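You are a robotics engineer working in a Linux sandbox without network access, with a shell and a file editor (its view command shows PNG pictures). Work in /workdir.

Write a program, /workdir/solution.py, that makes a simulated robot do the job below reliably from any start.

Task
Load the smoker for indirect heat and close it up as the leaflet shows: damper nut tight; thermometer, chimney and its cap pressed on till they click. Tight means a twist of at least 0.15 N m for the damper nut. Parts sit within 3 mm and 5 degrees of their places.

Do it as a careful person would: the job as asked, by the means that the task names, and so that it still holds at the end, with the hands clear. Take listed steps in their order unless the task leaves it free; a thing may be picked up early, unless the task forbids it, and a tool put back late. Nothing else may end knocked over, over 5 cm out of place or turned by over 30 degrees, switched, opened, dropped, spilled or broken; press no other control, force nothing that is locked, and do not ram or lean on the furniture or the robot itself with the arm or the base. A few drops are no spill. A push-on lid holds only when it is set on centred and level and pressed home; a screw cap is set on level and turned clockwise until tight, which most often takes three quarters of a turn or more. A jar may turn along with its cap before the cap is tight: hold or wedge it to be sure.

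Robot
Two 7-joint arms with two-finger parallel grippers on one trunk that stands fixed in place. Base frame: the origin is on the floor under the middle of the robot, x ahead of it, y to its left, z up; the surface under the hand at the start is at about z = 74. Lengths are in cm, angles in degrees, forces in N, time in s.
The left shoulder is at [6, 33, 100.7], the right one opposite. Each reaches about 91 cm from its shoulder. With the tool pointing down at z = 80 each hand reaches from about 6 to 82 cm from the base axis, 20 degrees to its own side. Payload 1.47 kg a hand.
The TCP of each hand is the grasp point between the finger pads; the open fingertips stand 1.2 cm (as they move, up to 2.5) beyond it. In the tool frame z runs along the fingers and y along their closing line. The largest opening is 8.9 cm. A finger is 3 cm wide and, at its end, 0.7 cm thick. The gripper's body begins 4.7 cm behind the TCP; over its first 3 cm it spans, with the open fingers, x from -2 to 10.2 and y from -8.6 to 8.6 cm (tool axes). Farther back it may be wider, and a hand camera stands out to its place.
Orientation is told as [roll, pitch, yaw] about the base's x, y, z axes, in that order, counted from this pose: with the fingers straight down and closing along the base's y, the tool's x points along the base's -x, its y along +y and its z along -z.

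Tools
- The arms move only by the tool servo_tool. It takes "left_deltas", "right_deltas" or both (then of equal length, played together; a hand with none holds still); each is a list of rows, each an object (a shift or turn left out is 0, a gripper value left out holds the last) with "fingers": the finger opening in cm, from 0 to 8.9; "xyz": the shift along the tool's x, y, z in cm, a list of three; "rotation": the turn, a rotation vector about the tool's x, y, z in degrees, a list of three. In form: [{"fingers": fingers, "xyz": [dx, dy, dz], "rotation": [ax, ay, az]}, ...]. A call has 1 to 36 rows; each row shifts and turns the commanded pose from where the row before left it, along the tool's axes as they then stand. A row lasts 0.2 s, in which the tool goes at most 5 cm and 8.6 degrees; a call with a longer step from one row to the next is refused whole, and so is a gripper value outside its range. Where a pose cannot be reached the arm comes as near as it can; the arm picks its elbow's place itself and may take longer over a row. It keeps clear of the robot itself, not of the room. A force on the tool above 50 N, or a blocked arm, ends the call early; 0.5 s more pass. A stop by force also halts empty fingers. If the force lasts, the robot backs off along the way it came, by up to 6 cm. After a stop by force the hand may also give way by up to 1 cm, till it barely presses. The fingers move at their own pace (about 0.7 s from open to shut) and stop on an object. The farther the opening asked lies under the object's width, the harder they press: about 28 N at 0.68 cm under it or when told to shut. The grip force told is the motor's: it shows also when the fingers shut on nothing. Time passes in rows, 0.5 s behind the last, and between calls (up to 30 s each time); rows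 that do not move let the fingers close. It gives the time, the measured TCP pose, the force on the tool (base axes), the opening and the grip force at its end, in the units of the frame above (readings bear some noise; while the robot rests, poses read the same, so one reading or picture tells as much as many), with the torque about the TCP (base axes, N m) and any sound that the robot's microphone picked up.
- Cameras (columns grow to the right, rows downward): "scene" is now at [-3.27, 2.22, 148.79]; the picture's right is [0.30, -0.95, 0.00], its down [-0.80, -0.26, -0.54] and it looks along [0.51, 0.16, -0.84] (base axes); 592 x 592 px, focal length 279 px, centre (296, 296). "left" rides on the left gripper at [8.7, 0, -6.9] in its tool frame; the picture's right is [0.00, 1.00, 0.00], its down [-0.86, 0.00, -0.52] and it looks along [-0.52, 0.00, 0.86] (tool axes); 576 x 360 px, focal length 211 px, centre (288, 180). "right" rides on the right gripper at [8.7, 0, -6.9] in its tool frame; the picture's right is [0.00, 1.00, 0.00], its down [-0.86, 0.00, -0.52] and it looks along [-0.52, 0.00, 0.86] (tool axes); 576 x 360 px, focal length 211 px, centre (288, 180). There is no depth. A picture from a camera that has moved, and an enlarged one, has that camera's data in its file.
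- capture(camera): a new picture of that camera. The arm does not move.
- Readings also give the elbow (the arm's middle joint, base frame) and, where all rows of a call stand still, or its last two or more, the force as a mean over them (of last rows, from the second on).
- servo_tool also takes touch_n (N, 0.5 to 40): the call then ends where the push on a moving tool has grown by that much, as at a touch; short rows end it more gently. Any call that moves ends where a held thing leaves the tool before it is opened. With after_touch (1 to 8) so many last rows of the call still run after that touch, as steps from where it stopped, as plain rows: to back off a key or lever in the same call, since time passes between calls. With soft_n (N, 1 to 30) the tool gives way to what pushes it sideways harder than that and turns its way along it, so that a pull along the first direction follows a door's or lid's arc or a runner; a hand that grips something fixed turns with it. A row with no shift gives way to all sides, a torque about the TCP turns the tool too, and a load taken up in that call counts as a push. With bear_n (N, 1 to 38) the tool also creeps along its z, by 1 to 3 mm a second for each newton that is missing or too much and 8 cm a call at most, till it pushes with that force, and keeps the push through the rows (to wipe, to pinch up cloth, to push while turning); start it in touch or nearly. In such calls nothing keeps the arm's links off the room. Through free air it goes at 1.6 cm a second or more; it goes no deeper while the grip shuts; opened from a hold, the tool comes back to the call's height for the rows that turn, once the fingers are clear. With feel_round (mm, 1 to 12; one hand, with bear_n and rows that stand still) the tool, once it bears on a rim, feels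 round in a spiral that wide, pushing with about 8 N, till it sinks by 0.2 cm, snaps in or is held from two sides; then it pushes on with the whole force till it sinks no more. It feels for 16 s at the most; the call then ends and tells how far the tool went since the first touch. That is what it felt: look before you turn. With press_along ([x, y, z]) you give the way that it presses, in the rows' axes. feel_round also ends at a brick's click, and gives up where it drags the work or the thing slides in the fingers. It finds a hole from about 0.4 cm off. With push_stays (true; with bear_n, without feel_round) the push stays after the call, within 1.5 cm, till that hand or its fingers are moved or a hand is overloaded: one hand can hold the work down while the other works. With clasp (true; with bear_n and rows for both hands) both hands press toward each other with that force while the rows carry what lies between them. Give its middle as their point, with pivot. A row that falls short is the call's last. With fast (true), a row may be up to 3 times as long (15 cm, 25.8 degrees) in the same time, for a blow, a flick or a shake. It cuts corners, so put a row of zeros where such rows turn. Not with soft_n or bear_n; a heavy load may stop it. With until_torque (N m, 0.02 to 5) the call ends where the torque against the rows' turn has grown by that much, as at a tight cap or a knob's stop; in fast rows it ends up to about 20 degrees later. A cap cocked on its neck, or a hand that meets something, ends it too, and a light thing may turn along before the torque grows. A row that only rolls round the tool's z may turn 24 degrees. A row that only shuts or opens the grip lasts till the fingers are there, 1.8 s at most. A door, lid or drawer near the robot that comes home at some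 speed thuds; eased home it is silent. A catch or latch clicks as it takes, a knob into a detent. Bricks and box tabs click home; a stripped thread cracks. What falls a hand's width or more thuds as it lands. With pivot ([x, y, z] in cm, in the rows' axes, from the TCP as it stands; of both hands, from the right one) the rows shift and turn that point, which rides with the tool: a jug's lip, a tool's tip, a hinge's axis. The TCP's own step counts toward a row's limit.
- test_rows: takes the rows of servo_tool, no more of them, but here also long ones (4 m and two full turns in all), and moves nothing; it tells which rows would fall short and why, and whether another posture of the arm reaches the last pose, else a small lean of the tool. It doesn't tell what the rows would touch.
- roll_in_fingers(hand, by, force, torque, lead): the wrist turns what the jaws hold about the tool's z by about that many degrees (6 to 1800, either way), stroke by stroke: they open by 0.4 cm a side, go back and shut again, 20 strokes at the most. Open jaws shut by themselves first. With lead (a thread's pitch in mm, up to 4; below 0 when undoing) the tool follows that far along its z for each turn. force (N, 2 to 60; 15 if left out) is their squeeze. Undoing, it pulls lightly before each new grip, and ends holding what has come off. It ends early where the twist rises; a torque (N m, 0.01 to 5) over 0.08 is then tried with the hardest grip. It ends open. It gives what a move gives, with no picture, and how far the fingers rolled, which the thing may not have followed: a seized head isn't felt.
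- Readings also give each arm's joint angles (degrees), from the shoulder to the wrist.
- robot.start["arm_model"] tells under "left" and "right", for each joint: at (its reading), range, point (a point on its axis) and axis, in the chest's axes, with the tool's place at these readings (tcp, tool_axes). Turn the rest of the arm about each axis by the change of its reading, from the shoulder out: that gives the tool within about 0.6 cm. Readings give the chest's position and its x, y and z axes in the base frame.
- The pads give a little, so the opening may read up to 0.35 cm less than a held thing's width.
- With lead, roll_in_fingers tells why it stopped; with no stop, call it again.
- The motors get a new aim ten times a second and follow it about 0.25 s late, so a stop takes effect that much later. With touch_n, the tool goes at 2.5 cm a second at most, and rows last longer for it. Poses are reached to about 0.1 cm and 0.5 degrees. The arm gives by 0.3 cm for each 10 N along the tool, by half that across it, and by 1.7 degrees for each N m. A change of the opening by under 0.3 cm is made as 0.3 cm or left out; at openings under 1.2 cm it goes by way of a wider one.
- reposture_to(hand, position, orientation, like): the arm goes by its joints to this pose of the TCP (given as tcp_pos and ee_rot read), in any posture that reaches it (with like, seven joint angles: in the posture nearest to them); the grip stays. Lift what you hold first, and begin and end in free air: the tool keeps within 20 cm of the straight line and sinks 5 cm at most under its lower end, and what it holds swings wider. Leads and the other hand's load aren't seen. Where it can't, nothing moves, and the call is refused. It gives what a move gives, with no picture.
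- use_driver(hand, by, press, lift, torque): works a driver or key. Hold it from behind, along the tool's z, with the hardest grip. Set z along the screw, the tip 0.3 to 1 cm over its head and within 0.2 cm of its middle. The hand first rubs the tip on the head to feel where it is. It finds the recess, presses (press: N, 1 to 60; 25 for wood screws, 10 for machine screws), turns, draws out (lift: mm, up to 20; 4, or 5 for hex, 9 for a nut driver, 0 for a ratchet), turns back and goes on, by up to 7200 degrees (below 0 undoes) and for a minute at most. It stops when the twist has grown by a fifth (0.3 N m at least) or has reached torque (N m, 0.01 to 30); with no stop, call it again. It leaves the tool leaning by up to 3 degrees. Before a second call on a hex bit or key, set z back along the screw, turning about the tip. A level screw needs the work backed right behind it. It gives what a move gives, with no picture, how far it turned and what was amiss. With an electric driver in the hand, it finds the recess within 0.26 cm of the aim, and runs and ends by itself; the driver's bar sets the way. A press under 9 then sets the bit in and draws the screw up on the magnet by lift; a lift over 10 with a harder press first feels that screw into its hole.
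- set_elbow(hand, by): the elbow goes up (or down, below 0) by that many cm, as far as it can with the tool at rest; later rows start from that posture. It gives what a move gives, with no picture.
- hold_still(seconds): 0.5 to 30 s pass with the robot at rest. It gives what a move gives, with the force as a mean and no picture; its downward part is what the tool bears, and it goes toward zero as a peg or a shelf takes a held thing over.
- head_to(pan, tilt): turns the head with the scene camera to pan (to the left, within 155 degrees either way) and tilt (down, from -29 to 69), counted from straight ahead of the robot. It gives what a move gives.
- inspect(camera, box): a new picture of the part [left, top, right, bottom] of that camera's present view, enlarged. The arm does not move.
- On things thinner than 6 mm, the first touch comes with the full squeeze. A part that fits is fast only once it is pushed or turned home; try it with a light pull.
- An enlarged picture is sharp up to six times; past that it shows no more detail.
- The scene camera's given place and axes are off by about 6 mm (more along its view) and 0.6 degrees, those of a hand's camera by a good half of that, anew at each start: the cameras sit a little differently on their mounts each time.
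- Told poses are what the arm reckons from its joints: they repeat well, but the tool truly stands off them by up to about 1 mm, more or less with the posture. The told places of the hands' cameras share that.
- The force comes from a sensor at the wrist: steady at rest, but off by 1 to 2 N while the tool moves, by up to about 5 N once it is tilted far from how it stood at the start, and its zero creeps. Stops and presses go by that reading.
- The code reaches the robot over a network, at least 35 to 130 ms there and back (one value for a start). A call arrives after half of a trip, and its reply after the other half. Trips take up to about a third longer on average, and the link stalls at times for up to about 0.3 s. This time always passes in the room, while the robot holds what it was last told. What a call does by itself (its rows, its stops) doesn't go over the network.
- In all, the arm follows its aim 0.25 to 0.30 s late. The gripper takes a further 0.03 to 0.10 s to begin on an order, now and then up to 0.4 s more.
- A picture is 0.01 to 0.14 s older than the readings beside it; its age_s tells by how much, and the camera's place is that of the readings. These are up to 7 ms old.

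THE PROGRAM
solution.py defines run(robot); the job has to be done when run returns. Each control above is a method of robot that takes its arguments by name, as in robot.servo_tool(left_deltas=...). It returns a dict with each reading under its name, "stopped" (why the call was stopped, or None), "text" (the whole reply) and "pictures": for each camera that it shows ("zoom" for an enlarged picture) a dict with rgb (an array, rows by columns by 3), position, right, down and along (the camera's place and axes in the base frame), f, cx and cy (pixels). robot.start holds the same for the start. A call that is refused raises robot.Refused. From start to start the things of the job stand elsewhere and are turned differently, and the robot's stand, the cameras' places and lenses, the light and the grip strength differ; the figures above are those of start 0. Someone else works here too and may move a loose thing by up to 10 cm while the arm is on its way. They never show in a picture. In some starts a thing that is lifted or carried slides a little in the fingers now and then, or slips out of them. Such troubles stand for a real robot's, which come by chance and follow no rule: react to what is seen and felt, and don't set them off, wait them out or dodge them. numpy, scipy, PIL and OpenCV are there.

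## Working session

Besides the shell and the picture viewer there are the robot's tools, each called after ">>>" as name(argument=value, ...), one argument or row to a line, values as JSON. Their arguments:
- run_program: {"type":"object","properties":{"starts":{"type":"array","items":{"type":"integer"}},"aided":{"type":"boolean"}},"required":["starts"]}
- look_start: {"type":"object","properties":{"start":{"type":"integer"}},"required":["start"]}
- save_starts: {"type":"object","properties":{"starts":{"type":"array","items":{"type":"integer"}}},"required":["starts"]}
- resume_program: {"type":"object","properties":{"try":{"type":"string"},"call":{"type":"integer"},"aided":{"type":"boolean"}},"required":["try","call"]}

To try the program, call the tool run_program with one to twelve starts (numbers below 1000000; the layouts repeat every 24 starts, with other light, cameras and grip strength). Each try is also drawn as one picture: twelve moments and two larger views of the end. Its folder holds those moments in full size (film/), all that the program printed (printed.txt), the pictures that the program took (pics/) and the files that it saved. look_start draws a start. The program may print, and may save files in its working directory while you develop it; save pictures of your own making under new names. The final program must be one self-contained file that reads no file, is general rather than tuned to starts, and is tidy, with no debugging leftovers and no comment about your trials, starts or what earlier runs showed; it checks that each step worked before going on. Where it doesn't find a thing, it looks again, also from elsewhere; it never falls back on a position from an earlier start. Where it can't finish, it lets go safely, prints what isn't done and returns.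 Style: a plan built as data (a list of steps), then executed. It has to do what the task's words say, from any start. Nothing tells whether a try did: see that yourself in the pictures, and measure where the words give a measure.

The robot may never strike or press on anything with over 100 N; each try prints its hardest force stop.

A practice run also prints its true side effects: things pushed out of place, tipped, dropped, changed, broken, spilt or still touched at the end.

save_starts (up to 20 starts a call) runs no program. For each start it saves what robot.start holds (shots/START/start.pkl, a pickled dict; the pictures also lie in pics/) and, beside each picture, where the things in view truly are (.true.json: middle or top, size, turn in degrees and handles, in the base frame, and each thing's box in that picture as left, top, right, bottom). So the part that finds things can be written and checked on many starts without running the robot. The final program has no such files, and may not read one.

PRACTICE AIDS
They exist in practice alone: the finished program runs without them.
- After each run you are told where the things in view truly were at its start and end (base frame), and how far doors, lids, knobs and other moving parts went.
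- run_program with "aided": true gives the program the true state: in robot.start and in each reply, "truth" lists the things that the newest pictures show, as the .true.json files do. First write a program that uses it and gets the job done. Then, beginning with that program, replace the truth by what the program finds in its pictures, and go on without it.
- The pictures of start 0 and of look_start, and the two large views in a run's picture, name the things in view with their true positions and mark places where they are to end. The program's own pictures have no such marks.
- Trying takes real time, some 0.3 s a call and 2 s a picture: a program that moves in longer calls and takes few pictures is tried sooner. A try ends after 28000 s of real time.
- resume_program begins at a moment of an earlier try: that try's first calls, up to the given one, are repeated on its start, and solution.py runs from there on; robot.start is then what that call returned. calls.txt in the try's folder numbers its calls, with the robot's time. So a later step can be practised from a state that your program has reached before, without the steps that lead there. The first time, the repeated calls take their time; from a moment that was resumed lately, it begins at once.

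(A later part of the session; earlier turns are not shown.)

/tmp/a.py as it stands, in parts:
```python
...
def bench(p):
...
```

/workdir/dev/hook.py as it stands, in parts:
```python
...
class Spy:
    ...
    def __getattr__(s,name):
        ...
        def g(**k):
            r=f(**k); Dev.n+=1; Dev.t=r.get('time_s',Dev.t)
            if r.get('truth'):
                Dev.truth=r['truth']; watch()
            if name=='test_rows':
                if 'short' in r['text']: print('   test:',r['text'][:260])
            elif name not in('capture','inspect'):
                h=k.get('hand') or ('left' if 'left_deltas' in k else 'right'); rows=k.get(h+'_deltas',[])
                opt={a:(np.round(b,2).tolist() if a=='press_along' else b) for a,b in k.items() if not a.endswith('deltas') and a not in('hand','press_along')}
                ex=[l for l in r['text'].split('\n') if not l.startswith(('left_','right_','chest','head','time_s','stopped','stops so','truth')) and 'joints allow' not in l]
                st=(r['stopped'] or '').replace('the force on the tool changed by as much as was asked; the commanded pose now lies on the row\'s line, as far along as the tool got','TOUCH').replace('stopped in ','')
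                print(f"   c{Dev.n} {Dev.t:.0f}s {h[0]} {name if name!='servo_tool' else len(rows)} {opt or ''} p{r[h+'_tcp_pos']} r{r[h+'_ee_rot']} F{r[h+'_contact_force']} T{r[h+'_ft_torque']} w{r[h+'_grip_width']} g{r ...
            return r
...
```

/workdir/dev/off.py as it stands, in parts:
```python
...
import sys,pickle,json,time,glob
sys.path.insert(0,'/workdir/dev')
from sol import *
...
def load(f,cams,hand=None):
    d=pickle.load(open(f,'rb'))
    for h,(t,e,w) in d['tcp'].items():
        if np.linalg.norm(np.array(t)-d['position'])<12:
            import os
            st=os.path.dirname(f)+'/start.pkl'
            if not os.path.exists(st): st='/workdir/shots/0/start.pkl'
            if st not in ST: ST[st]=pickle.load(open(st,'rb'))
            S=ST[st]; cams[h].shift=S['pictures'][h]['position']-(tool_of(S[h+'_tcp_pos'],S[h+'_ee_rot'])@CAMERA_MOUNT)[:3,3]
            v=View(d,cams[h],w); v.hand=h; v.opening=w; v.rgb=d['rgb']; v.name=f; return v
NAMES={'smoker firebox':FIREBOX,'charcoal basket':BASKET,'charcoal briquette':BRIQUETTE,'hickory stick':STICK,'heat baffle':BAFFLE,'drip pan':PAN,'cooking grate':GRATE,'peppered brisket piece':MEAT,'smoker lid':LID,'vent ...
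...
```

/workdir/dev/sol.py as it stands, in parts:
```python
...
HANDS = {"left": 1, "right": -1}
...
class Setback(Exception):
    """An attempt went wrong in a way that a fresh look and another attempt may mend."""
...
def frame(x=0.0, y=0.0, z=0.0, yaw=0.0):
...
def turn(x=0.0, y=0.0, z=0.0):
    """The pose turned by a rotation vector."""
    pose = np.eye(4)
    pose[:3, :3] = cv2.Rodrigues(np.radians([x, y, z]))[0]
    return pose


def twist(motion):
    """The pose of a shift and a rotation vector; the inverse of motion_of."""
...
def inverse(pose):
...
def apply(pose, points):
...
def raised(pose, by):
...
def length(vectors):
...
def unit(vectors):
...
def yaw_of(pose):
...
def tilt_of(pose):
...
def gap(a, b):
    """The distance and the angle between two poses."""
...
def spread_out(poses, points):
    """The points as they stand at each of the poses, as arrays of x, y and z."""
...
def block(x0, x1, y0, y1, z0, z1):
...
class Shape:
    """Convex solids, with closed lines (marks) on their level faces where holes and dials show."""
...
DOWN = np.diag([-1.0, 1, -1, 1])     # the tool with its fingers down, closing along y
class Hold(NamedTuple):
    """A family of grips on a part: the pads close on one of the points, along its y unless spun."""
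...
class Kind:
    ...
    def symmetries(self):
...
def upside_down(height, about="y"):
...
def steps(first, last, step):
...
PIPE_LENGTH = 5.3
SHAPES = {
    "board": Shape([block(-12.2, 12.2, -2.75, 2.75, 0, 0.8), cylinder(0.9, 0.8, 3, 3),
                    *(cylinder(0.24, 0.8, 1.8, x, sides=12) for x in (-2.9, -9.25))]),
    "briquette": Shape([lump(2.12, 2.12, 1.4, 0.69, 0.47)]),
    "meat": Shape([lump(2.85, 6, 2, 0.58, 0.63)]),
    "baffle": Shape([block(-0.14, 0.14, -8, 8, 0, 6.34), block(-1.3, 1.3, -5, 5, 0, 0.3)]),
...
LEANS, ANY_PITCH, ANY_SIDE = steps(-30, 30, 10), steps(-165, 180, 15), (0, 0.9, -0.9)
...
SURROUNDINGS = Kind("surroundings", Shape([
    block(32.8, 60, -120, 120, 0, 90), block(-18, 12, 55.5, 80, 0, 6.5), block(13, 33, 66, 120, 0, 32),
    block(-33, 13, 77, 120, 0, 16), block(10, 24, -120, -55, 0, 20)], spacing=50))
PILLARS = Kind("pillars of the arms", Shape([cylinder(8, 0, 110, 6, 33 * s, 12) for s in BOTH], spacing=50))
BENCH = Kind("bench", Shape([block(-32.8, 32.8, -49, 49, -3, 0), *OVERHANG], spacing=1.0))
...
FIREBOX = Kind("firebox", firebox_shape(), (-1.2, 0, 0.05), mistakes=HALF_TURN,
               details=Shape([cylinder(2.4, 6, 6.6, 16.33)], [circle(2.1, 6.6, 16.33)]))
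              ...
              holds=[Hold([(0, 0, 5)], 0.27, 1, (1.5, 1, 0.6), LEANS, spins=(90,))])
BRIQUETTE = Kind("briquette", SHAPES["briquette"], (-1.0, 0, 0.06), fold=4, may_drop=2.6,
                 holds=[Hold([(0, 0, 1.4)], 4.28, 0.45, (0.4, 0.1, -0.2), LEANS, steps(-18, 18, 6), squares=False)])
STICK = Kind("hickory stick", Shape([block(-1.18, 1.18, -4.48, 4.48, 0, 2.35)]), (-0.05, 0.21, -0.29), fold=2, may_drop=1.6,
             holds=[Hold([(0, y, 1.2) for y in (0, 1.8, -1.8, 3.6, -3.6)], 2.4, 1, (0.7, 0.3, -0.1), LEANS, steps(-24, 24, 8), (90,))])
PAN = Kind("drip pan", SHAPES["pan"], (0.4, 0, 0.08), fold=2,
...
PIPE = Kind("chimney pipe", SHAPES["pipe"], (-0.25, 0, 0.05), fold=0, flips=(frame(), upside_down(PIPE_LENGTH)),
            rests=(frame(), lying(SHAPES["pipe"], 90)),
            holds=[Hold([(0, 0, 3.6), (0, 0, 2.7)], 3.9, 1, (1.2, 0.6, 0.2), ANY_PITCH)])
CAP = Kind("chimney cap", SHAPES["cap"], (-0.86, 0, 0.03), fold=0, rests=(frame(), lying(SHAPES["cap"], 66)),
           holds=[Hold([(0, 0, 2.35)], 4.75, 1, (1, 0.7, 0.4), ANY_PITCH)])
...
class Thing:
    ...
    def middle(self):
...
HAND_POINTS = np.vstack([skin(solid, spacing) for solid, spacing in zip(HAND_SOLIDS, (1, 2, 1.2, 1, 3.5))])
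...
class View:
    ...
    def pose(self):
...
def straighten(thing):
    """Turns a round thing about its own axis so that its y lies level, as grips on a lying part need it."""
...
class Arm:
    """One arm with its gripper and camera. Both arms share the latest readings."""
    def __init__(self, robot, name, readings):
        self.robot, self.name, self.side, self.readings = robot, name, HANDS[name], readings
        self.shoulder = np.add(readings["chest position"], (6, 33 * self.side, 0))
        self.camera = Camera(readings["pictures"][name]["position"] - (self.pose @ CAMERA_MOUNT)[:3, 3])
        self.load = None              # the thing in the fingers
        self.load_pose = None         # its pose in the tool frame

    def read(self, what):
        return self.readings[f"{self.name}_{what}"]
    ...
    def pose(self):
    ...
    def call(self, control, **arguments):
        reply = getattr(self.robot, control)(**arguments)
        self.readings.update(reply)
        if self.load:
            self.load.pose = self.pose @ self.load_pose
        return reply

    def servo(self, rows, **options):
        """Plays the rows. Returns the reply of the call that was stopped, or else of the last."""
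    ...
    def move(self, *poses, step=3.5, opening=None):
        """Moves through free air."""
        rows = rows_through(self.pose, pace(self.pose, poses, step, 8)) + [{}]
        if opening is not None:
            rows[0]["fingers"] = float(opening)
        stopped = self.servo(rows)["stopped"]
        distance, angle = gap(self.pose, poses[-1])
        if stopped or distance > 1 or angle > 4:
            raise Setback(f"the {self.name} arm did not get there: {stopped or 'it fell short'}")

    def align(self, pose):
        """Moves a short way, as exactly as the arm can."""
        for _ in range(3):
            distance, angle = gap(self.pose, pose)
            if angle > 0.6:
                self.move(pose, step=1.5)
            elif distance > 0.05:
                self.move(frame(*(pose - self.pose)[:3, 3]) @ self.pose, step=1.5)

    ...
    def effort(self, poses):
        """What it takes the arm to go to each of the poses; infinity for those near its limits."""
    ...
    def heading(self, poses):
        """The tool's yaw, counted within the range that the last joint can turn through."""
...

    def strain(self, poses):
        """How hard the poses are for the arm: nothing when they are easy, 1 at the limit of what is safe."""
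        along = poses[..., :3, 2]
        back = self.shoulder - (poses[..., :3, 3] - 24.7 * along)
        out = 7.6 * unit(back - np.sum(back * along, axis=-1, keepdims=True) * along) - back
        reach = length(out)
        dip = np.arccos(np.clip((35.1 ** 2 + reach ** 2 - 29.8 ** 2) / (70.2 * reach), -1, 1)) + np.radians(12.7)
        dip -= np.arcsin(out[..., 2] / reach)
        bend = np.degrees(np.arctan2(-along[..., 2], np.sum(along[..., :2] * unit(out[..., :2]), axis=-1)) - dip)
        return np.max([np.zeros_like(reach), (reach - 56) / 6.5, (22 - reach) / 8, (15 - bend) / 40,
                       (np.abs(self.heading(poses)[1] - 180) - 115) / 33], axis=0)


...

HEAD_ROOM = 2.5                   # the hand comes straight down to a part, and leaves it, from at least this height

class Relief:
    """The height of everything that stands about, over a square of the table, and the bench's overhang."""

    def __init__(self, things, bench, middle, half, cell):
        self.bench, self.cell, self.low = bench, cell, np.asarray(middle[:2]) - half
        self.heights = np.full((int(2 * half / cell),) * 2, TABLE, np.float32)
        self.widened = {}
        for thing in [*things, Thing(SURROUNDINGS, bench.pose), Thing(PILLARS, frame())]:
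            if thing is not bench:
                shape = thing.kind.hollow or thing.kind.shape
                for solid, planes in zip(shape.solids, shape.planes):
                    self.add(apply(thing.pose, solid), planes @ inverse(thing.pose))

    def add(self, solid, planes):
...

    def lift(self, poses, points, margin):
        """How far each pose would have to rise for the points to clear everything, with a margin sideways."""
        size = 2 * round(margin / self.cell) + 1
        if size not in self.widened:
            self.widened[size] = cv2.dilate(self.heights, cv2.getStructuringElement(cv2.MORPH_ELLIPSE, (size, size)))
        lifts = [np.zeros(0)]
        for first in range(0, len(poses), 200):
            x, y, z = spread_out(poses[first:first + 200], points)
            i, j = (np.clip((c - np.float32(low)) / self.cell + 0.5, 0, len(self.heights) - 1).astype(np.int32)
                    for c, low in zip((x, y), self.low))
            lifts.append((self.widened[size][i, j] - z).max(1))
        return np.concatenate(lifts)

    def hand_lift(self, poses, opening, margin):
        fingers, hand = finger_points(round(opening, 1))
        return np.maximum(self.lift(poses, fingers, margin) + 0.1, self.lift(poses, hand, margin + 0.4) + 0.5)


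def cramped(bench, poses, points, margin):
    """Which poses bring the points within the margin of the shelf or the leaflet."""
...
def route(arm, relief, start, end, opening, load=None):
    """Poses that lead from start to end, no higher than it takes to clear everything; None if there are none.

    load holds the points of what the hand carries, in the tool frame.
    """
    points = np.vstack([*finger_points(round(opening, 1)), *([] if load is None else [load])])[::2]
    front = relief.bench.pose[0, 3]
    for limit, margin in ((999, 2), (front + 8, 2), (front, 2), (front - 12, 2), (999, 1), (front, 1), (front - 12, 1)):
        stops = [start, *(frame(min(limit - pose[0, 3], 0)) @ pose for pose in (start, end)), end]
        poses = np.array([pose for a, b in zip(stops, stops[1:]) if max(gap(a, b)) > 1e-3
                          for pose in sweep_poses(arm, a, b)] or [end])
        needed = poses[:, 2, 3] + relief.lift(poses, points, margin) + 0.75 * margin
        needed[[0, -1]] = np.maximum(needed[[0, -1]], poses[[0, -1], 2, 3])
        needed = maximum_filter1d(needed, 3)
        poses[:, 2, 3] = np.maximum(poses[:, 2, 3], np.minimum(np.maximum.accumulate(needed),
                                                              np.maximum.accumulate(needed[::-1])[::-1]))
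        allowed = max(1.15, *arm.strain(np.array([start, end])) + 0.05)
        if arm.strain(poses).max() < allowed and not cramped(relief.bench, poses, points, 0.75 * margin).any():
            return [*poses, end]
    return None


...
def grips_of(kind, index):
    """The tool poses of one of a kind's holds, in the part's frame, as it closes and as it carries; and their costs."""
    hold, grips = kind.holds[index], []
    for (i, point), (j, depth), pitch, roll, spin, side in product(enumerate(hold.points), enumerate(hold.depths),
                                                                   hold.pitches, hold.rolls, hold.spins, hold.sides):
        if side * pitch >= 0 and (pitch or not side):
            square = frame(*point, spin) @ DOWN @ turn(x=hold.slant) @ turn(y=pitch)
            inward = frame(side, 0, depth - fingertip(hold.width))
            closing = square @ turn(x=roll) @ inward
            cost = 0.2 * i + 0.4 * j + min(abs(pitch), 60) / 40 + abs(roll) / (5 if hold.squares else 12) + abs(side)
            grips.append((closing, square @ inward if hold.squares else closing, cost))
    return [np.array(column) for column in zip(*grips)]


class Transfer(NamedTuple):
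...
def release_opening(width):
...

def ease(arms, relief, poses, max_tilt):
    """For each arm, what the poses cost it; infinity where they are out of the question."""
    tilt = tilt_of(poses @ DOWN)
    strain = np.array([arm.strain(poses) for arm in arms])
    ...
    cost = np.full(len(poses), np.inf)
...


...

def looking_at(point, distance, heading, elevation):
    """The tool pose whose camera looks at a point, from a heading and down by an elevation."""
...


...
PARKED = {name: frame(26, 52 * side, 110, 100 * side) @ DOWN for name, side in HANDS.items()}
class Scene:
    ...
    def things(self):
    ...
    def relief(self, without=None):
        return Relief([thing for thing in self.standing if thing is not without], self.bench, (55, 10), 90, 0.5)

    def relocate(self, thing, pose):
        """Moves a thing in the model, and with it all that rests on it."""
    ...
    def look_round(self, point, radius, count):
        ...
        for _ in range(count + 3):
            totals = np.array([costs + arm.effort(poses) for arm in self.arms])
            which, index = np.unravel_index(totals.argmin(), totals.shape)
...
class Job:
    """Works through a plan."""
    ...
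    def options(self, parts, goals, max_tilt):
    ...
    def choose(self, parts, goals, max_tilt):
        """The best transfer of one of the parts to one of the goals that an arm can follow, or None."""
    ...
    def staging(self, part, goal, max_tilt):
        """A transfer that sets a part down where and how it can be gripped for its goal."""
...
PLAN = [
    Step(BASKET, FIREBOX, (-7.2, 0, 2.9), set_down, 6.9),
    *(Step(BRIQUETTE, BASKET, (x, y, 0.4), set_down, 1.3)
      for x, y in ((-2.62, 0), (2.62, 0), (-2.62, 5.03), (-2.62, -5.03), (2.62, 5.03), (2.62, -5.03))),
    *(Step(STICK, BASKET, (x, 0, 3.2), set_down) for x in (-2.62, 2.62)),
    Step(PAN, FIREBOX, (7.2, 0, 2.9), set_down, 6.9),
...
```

```bash
cd /workdir
python - <<'E'
import re
def sub(path,a,b,n=1):
    s=open(path).read(); assert s.count(a)>=1,(path,a); open(path,'w').write(s.replace(a,b) if n==0 else s.replace(a,b,n))
M='src/20_models.py'
sub(M,'''BRIQUETTE = Kind("briquette", SHAPES["briquette"], (-1.0, 0, 0.06), fold=4, may_drop=2.6,
                 holds=[Hold([(0, 0, 1.4)], 4.28, 0.45, (0.4, 0.1, -0.2), LEANS, steps(-18, 18, 6), squares=False)])
STICK = Kind("hickory stick", Shape([block(-1.18, 1.18, -4.48, 4.48, 0, 2.35)]), (-0.05, 0.21, -0.29), fold=2, may_drop=1.6,
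             holds=[Hold([(0, y, 1.2) for y in (0, 1.8, -1.8, 3.6, -3.6)], 2.4, 1, (0.7, 0.3, -0.1), LEANS, steps(-24, 24, 8), (90,))])''',
'''BRIQUETTE = Kind("briquette", SHAPES["briquette"], (-1.0, 0, 0.06), fold=4, flips=(frame(), upside_down(2.8)), may_drop=3.2,
                 holds=[Hold([(0, 0, 1.4)], 4.28, 0.55, (0.7, 0.4, 0.12), LEANS, steps(-24, 24, 6), squares=False)])
STICK = Kind("hickory stick", Shape([block(-1.18, 1.18, -4.48, 4.48, 0, 2.36)]), (-0.05, 0.21, -0.29), fold=2, may_drop=1.6,
             flips=[frame(z=1.18) @ turn(y=90 * k) @ frame(z=-1.18) for k in range(4)],
             holds=[Hold([(0, y, 1.2) for y in (0, 1.8, -1.8, 3.6, -3.6)], 2.4, 1, (0.7, 0.1, -0.5), LEANS,
                         steps(-40, 40, 10), (90,))])''')
sub(M,'''            holds=[Hold([(0, 0, 3.6), (0, 0, 2.7)], 3.9, 1, (1.2, 0.6, 0.2), ANY_PITCH)])''',
'''            holds=[Hold([(0, 0, 3.6), (0, 0, 2.7)], 3.9, 1, (1.2, 0.7, 0.35), steps(-172.5, 180, 7.5)),
                   Hold([(0, 0, PIPE_LENGTH / 2)], PIPE_LENGTH, 1, (0.8, 0.2, -0.6), slant=90)])''')
A='src/40_arm.py'
s=open(A).read(); i=s.index('    def strain(self, poses):')
s=s[:i]+'''    def forearm(self, poses):
        """Where the wrist joint lies from the shoulder, and by what angle the forearm dips toward it."""
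        along = poses[..., :3, 2]
        back = self.shoulder - (poses[..., :3, 3] - 24.7 * along)
        out = 7.6 * unit(back - np.sum(back * along, axis=-1, keepdims=True) * along) - back
        reach = length(out)
        spread = np.arccos(np.clip((35.1 ** 2 + reach ** 2 - 29.8 ** 2) / (70.2 * reach), -1, 1))
        return out, np.degrees(spread - np.arcsin(out[..., 2] / reach)) + 12.7

    def links(self, poses):
        """Points in the middle of the wrist's motor and of the forearm, taken to hang low, as arrays of x, y and z."""
        out, dip = self.forearm(poses)
        back = unit(np.c_[-unit(out[:, :2]), np.tan(np.radians(np.clip(dip / 2, -80, 60)))])
        across = unit(np.cross(poses[:, :3, 2], back))
        return np.transpose(self.shoulder + out + [-5 * across, 5 * across, 0 * back, 7 * back, 14 * back, 21 * back])

    def strain(self, poses):
        """How hard the poses are for the arm: nothing when they are easy, 1 at the limit of what is safe."""
        along, (out, dip) = poses[..., :3, 2], self.forearm(poses)
        reach = length(out)
        bend = np.degrees(np.arctan2(-along[..., 2], np.sum(along[..., :2] * unit(out[..., :2]), axis=-1))) - dip
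        return np.max([np.zeros_like(reach), (reach - 56) / 7, (22 - reach) / 8, (15 - bend) / 40,
                       (np.abs(self.heading(poses)[1] - 180) - 115) / 33], axis=0)
'''
open(A,'w').write(s)
sub(A,'''        self.load_pose = None         # its pose in the tool frame
''','''        self.load_pose = None         # its pose in the tool frame
        self.clicked = False          # whether a click has been heard since it took its last load
''')
sub(A,'''        self.readings.update(reply)
        if self.load:''','''        self.readings.update(reply)
        self.clicked |= any(sound in str(reply.get("heard")) for sound in ("snap", "click"))
        if self.load:''')
sub(A,'''        stopped = self.servo(rows)["stopped"]
        distance, angle = gap(self.pose, poses[-1])
        if stopped or distance > 1 or angle > 4:
            raise Setback(f"the {self.name} arm did not get there: {stopped or 'it fell short'}")

    def align(self, pose):
        """Moves a short way, as exactly as the arm can."""''','''        reply = self.servo(rows)
        distance, angle = gap(self.pose, poses[-1])
        if reply["stopped"] or distance > 1 or angle > 4:
            raise Setback(f"the {self.name} arm did not get there: {reply['stopped'] or 'it fell short'}")

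    def align(self, pose, within=0.07):
        """Moves a short way, as exactly as the arm can."""''')
sub(A,'elif distance > 0.05:','elif distance > within:')
P='src/50_planning.py'
s=open(P).read(); i=s.index('    def lift(self'); j=s.index('    def hand_lift')
s=s[:i]+'''    def depth(self, x, y, z, margin):
        """For each row of points, how far the deepest lies under the top of what stands within the margin of it."""
        size = 2 * round(margin / self.cell) + 1
        if size not in self.widened:
            self.widened[size] = cv2.dilate(self.heights, cv2.getStructuringElement(cv2.MORPH_ELLIPSE, (size, size)))
        i, j = (np.clip((c - np.float32(low)) / self.cell + 0.5, 0, len(self.heights) - 1).astype(np.int32)
                for c, low in zip((x, y), self.low))
        return (self.widened[size][i, j] - z).max(1)

    def lift(self, poses, points, margin):
        """How far each pose would have to rise for the points to clear everything, with a margin sideways."""
        return np.concatenate([[]] + [self.depth(*spread_out(poses[first:first + 200], points), margin)
                                      for first in range(0, len(poses), 200)])

    def arm_lift(self, arm, poses):
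        return self.depth(*arm.links(poses), 6) + 5

'''+s[j:]
s=s.replace('''    def __init__(self, things, bench, middle, half, cell):
        self.bench, self.cell, self.low = bench, cell, np.asarray(middle[:2]) - half''','''    def __init__(self, things, close_to=None):
        middle, half, self.cell = ((55, 10), 90, 0.5) if close_to is None else (close_to[:2], 32, 0.1)
        self.bench, self.low = things[0], np.array(middle) - half''').replace('''np.full((int(2 * half / cell),) * 2''','''np.full((int(2 * half / self.cell),) * 2''')
s=s.replace('''        for thing in [*things, Thing(SURROUNDINGS, bench.pose), Thing(PILLARS, frame())]:
            if thing is not bench:
                shape = thing.kind.hollow or thing.kind.shape
                for solid, planes in zip(shape.solids, shape.planes):
                    self.add(apply(thing.pose, solid), planes @ inverse(thing.pose))''','''        for thing in [*things[1:], Thing(SURROUNDINGS, self.bench.pose), Thing(PILLARS, frame())]:
            shape = thing.kind.hollow or thing.kind.shape
            for solid, planes in zip(shape.solids, shape.planes):
                self.add(apply(thing.pose, solid), planes @ inverse(thing.pose))''')
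s=s.replace('''"""The height of everything that stands about, over a square of the table, and the bench's overhang."""''','''"""The height of the things that stand about (the bench is the first): coarsely, or finely close to a point."""''')
s=s.replace('''needed = poses[:, 2, 3] + relief.lift(poses, points, margin) + 0.75 * margin''','''needed = poses[:, 2, 3] + np.maximum(relief.lift(poses, points, margin) + 0.75 * margin, relief.arm_lift(arm, poses))''')
s=s.replace('0.2 * i + 0.4 * j +','0.2 * i + 0.4 * j ** 2 +')
i=s.index('def ease('); j=s.index('def looking_at')
s=s[:i]+'''def ease(arms, relief, poses):
    """For each arm, what the poses cost it; infinity where they are out of the question."""
    above = raised(poses, HEAD_ROOM)
    strain = np.array([np.where(relief.arm_lift(arm, poses) > 0, 9, np.maximum(arm.strain(poses), arm.strain(above) - 0.1))
                       for arm in arms])
    cost, fine = np.full(len(poses), np.inf), np.flatnonzero(strain.min(0) < 1)
    for margin, price in ((0.6, 4), (1.2, 1.5), (2.5, 0)):
        for tried in (poses, above):
            fine = fine[~cramped(relief.bench, tried[fine], HAND_POINTS, margin)]
        cost[fine] = price
    return np.where(strain < 1, cost + (tilt_of(poses @ DOWN) / 40) ** 2 + 2 * strain ** 2, np.inf)


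class Site:
    """A part among the other things, as the gripper has to fit round it at a spot."""

    def __init__(self, arms, things, part, spot):
        self.arms, self.things, self.part, self.spot = arms, things, part, spot
        others = [thing for thing in things if thing is not part]
        self.coarse, self.fine = Relief(others), Relief(others, spot)

    @cached_property
    def with_part(self):
        return Relief(self.things, self.spot)

    def pick_costs(self, poses, width):
        """What it costs each arm to grip at the poses, and how wide to open for it."""
        costs, opening = np.full((len(self.arms), len(poses)), np.inf), np.zeros(len(poses))
        left = np.flatnonzero(tilt_of(poses @ DOWN) <= MAX_TILT)
        eased = costs.copy()
        eased[:, left] = ease(self.arms, self.coarse, poses[left])
        left = np.flatnonzero(np.isfinite(eased.min(0)))
        left = left[self.fine.hand_lift(poses[left], width, 0.1) <= 0]
        for room, margin, price in ((0.9, 0.5, 0), (0.6, 0.3, 0.5), (1.3, 0.3, 0.7), (0.35, 0.1, 1.5), (0.9, 0.1, 1.5)):
            wide = min(max(width + 2 * room, 1.3), 8.8)
            clear = self.with_part.hand_lift(poses[left], wide, margin) <= 0
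            costs[:, left[clear]], opening[left[clear]] = eased[:, left[clear]] + price, wide
            left = left[~clear]
        return costs, opening

    def place_costs(self, poses, width, max_tilt):
        """What it costs each arm to let go at the poses, and from how much higher it has to do that."""
        price, drop = np.full(len(poses), np.inf), np.zeros(len(poses))
        left = np.flatnonzero(tilt_of(poses @ DOWN) <= max_tilt)
        left = left[np.min([arm.strain(poses[left]) for arm in self.arms], axis=0) < 1.1]
        for margin, extra in ((0.1, 2), (0.3, 0.5), (0.5, 0)):
            lift = np.maximum(*(self.fine.hand_lift(poses[left], wide, margin) for wide in (width, release_opening(width))))
            left, lift = left[lift <= self.part.kind.may_drop], np.maximum(lift[lift <= self.part.kind.may_drop], 0)
            better = extra + 2.5 * lift < price[left]
            price[left[better]], drop[left[better]] = (extra + 2.5 * lift)[better], lift[better]
        costs, left = np.tile(price, (len(self.arms), 1)), np.flatnonzero(np.isfinite(price))
        lifted = poses[left]
        lifted[:, 2, 3] += drop[left]
        costs[:, left] += ease(self.arms, self.coarse, lifted)
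        return costs, drop


def transfers(arms, part, goals, things, max_tilt):
    """The ways to take a part from where it lies to one of the goal poses, which lie at one spot."""
    here, there = Site(arms, things, part, part.middle), Site(arms, things, part, goals[0][:3, 3])
    found = []
    for index, hold in enumerate(part.kind.holds):
        closing, carrying, costs = grips_of(part.kind, index)
        closing, carrying = (part.kind.symmetries[None] @ poses[:, None] for poses in (closing, carrying))
        pick, opening = here.pick_costs(part.pose @ closing.reshape(-1, 4, 4), hold.width)
        pick, opening = pick.reshape(len(arms), len(costs), -1), opening.reshape(len(costs), -1)
        useful = np.flatnonzero(np.isfinite(pick).any(axis=(0, 2)))
        for goal in goals if len(useful) else ():
            place, drop = there.place_costs(goal @ carrying[useful].reshape(-1, 4, 4), hold.width, max_tilt)
            place, drop = place.reshape(len(arms), len(useful), -1), drop.reshape(len(useful), -1)
            for (a, arm), (u, g) in product(enumerate(arms), enumerate(useful)):
                if np.isfinite(pick[a, g].min() + place[a, u].min()):
                    turns = arm.heading(part.pose @ closing[g])[0][:, None] - arm.heading(goal @ carrying[g])[0]
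                    pairs = pick[a, g, :, None] + place[a, u] + np.abs(turns) / 300
                    i, j = np.unravel_index(pairs.argmin(), pairs.shape)
                    found.append(Transfer(costs[g] + pairs[i, j], arm, part, part.pose, hold, closing[g, i], carrying[g, i],
                                          opening[g, i], goal @ carrying[g, j] @ inverse(carrying[g, i]), drop[u, j]))
    return found


'''+s[j:]
s=s.replace('''HEAD_ROOM = 2.5 ''','''MAX_TILT = 70                     # of the tool near the bench
HEAD_ROOM = 2.5 ''')
open(P,'w').write(s)
S='src/60_scene.py'
sub(S,'Relief([thing for thing in self.standing if thing is not without], self.bench, (55, 10), 90, 0.5)','Relief([thing for thing in self.standing if thing is not without])')
sub(S,'''            totals = np.array([costs + arm.effort(poses) for arm in self.arms])''','''            totals = np.array([np.where(relief.arm_lift(arm, poses) > 0, np.inf, costs + arm.effort(poses)) for arm in self.arms])''')
E
cat > dev/fake.py <<'E'
"""offline planner harness: kinematic fake robot, no vision"""
import sys,pickle,time,json
sys.path.insert(0,'/workdir/dev')
import sol
from sol import *
from off import NAMES,truth,tool_of
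import smalltruth
np.set_printoptions(precision=2,suppress=True,linewidth=160)
S0=pickle.load(open('/workdir/runs/016_start24/start0.pkl','rb'))
K={k.name:k for k in list(NAMES.values())+[BENCH]}
class Fake:
    class Refused(Exception): pass
    def __init__(s): s.start=dict(S0); s.P={h:PARKED[h].copy() for h in HANDS}; s.w={h:8.9 for h in HANDS}; s.start.update(s.read()); s.rows=0
    def read(s):
        r={'stopped':None,'text':''}
        for h,P in s.P.items():
            r[h+'_tcp_pos']=P[:3,3].tolist(); r[h+'_ee_rot']=Rotation.from_matrix((P@DOWN)[:3,:3]).as_euler('xyz',degrees=True).tolist(); r[h+'_grip_width']=s.w[h]; r[h+'_gripper_force']=10; r[h+'_elbow']=[0,0,125]; r[h+'_joint angles']=[0]*7
        return r
    def servo_tool(s,**k):
        for h in HANDS:
            for row in k.get(h+'_deltas',[]):
                s.rows+=1
                s.P[h]=s.P[h]@twist(np.r_[row.get('xyz',[0,0,0]),row.get('rotation',[0,0,0])]); s.w[h]=row.get('fingers',s.w[h])
        return s.read()
    def test_rows(s,**k): return {}
    def reposture_to(s,**k): return s.read()
def restore(path):
    st=pickle.load(open(path,'rb')); job=Job(Fake(),PLAN); I=job.scene.inventory
    for t,x in zip(I,st['things']): t.pose,t.support,t.base,t.found=x[1],x[2],None if x[3] is None else I[x[3]],x[4]
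    return job
def world(s):
    kn,_=pickle.load(open(f'/workdir/dev/known/known{s}.pkl','rb'))
    T=[Thing(K[n],p) for n,p in kn if K[n] is not PIPE]; x,y,z,yaw=smalltruth.S[s][3]
    T.append(Thing(PIPE,frame(x,y,74,yaw+90)@PIPE.rests[1]))
    if not any(t.kind is CAP for t in T):
        x,y,z,yaw=smalltruth.S[s][4]; T.append(Thing(CAP,frame(x,y,74,yaw)@CAP.rests[1]))
    for t in T: straighten(t)
    job=Job(Fake(),PLAN); job.scene.inventory=T; job.scene.bench=T[0]
    return job
PUTS=[s for s in PLAN if hasattr(s,'place')]
E
cat > dev/p2.py <<'E'
"""feasibility of all steps on the 12 known layouts (planner only)"""
from fake import *
if __name__=='__main__':
  for s in map(int,sys.argv[1:]):
    job=world(s); T=job.scene.inventory; out=[]; used=[]; t0=time.time()
    for step in PUTS:
        base=next(t for t in T if t.kind is step.onto); goal=base.pose@frame(*step.place)
        parts=[t for t in T if t.kind is step.part and t not in used]
        if not parts: out.append(f'{step.part.name[:6]} MISSING'); continue
        nm=step.part.name.split()[-1][:5]
        for k in range(3):
            x=job.choose(parts,[goal],step.max_tilt)
            if x: break
            try: y=job.staging(parts[0],goal,step.max_tilt)
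            except Setback: break
            out.append(f'{nm} STAGE {y.arm.name[0]} c{y.cost:.1f} t{tilt_of(y.part.pose@y.grip@DOWN):.0f}/{tilt_of(y.goal@y.carry@DOWN):.0f}'); y.part.pose=y.goal; straighten(y.part)
        if x:
            part=x.part
            if x.cost>4.5 and part.kind is not BRIQUETTE or x.drop>(1.8 if part.kind is BRIQUETTE else .3): out.append(f'{nm} {x.arm.name[0]} c{x.cost:.1f}'+(f' d{x.drop:.1f}' if x.drop else '')+f' t{tilt_of(part.pose@x.grip@DOWN):.0f}/{tilt_of(x.goal@x.carry@DOWN):.0f}')
        else: part=parts[0]; out.append(f'{step.part.name} NONE {part.middle.round(0)} tilt {tilt_of(part.pose):.0f}')
        job.scene.relocate(part,goal); part.base=base; used.append(part)
    print(s,round(time.time()-t0),'; '.join(out),flush=True)
E
cat > dev/p3.py <<'E'
"""why infeasible: p3.py layout:step[:x:y] ..."""
from fake import *
def setup(s,i,near=None):
    job=world(s); T=job.scene.inventory; used=[]
    part=min((t for t in T if t.kind is PUTS[i].part),key=lambda t:length(t.middle[:2]-(near or [0,0])))
    for step in PUTS[:i]:
        base=next(t for t in T if t.kind is step.onto); p=next(t for t in T if t.kind is step.part and t not in used and t is not part)
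        job.scene.relocate(p,base.pose@frame(*step.place)); p.base=base; used.append(p)
    step=PUTS[i]; return job,part,step,next(t for t in T if t.kind is step.onto).pose@frame(*step.place)
for arg in sys.argv[1:] if __name__=='__main__' else ():
    s,i,*near=map(int,arg.split(':')); job,part,step,goal=setup(s,i,near); sc=job.scene; T=sc.inventory; kind=part.kind
    box=next(t for t in T if t.kind is FIREBOX)
    print(arg,kind.name,part.middle,'axis',part.pose[:3,2],'box',box.pose[:2,3],round(yaw_of(box.pose)),'shelf x',round(sc.bench.pose[0,3]+21.9,1),'y',sc.bench.pose[1,3].round(),'goal',goal[:3,3],'options',len(job.options([part],[goal],step.max_tilt)))
    print('   near',[(t.kind.name[:8],(t.middle-part.middle)[:2].round().tolist()) for t in T[1:] if t is not part and not t.base and length(t.middle-part.middle)<t.kind.shape.radius+8])
    here,there=Site(sc.arms,T,part,part.middle),Site(sc.arms,T,part,goal[:3,3])
    for h,hold in enumerate(kind.holds):
        cl,ca,_=grips_of(kind,h)
        for nm,P,rel,w,mt in(('pick',part.pose@(kind.symmetries[None]@cl[:,None]).reshape(-1,4,4),here.with_part,hold.width+.7,70),('place',goal@(kind.symmetries[None]@ca[:,None]).reshape(-1,4,4),there.fine,release_opening(hold.width),step.max_tilt)):
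            P=P[tilt_of(P@DOWN)<=mt]
            if not len(P): continue
            lift=np.min([rel.hand_lift(P,x,.1) for x in((w,w+1.1) if nm=='pick' else (w,))],axis=0); cr=cramped(sc.bench,P,HAND_POINTS,.6)|cramped(sc.bench,raised(P,HEAD_ROOM),HAND_POINTS,.6)
            st=np.array([a.strain(P) for a in sc.arms]); al=np.array([here.coarse.arm_lift(a,P) for a in sc.arms]); ok=(lift<=0)
            f=lambda m,v=st:v[:,m].min(1).round(2) if m.any() else None
            print('  ',nm,len(P),'clear',ok.sum(),f(ok),'+shelf',(ok&~cr).sum(),f(ok&~cr),'armlift',f(ok&~cr,np.where(st<1,al,99)),'best lift reachable',lift[(st.min(0)<1)&~cr].min(initial=99).round(2))
E
```

```text
(no output)
```

```bash
cd /workdir; ls; wc -l src/*
```

```text
dev
pics
runs
shots
solution.py
src
start0
   27 src/00_head.py
  201 src/10_geometry.py
  243 src/20_models.py
  485 src/30_vision.py
  179 src/40_arm.py
  209 src/50_planning.py
  203 src/60_scene.py
  335 src/70_job.py
 1882 total
```

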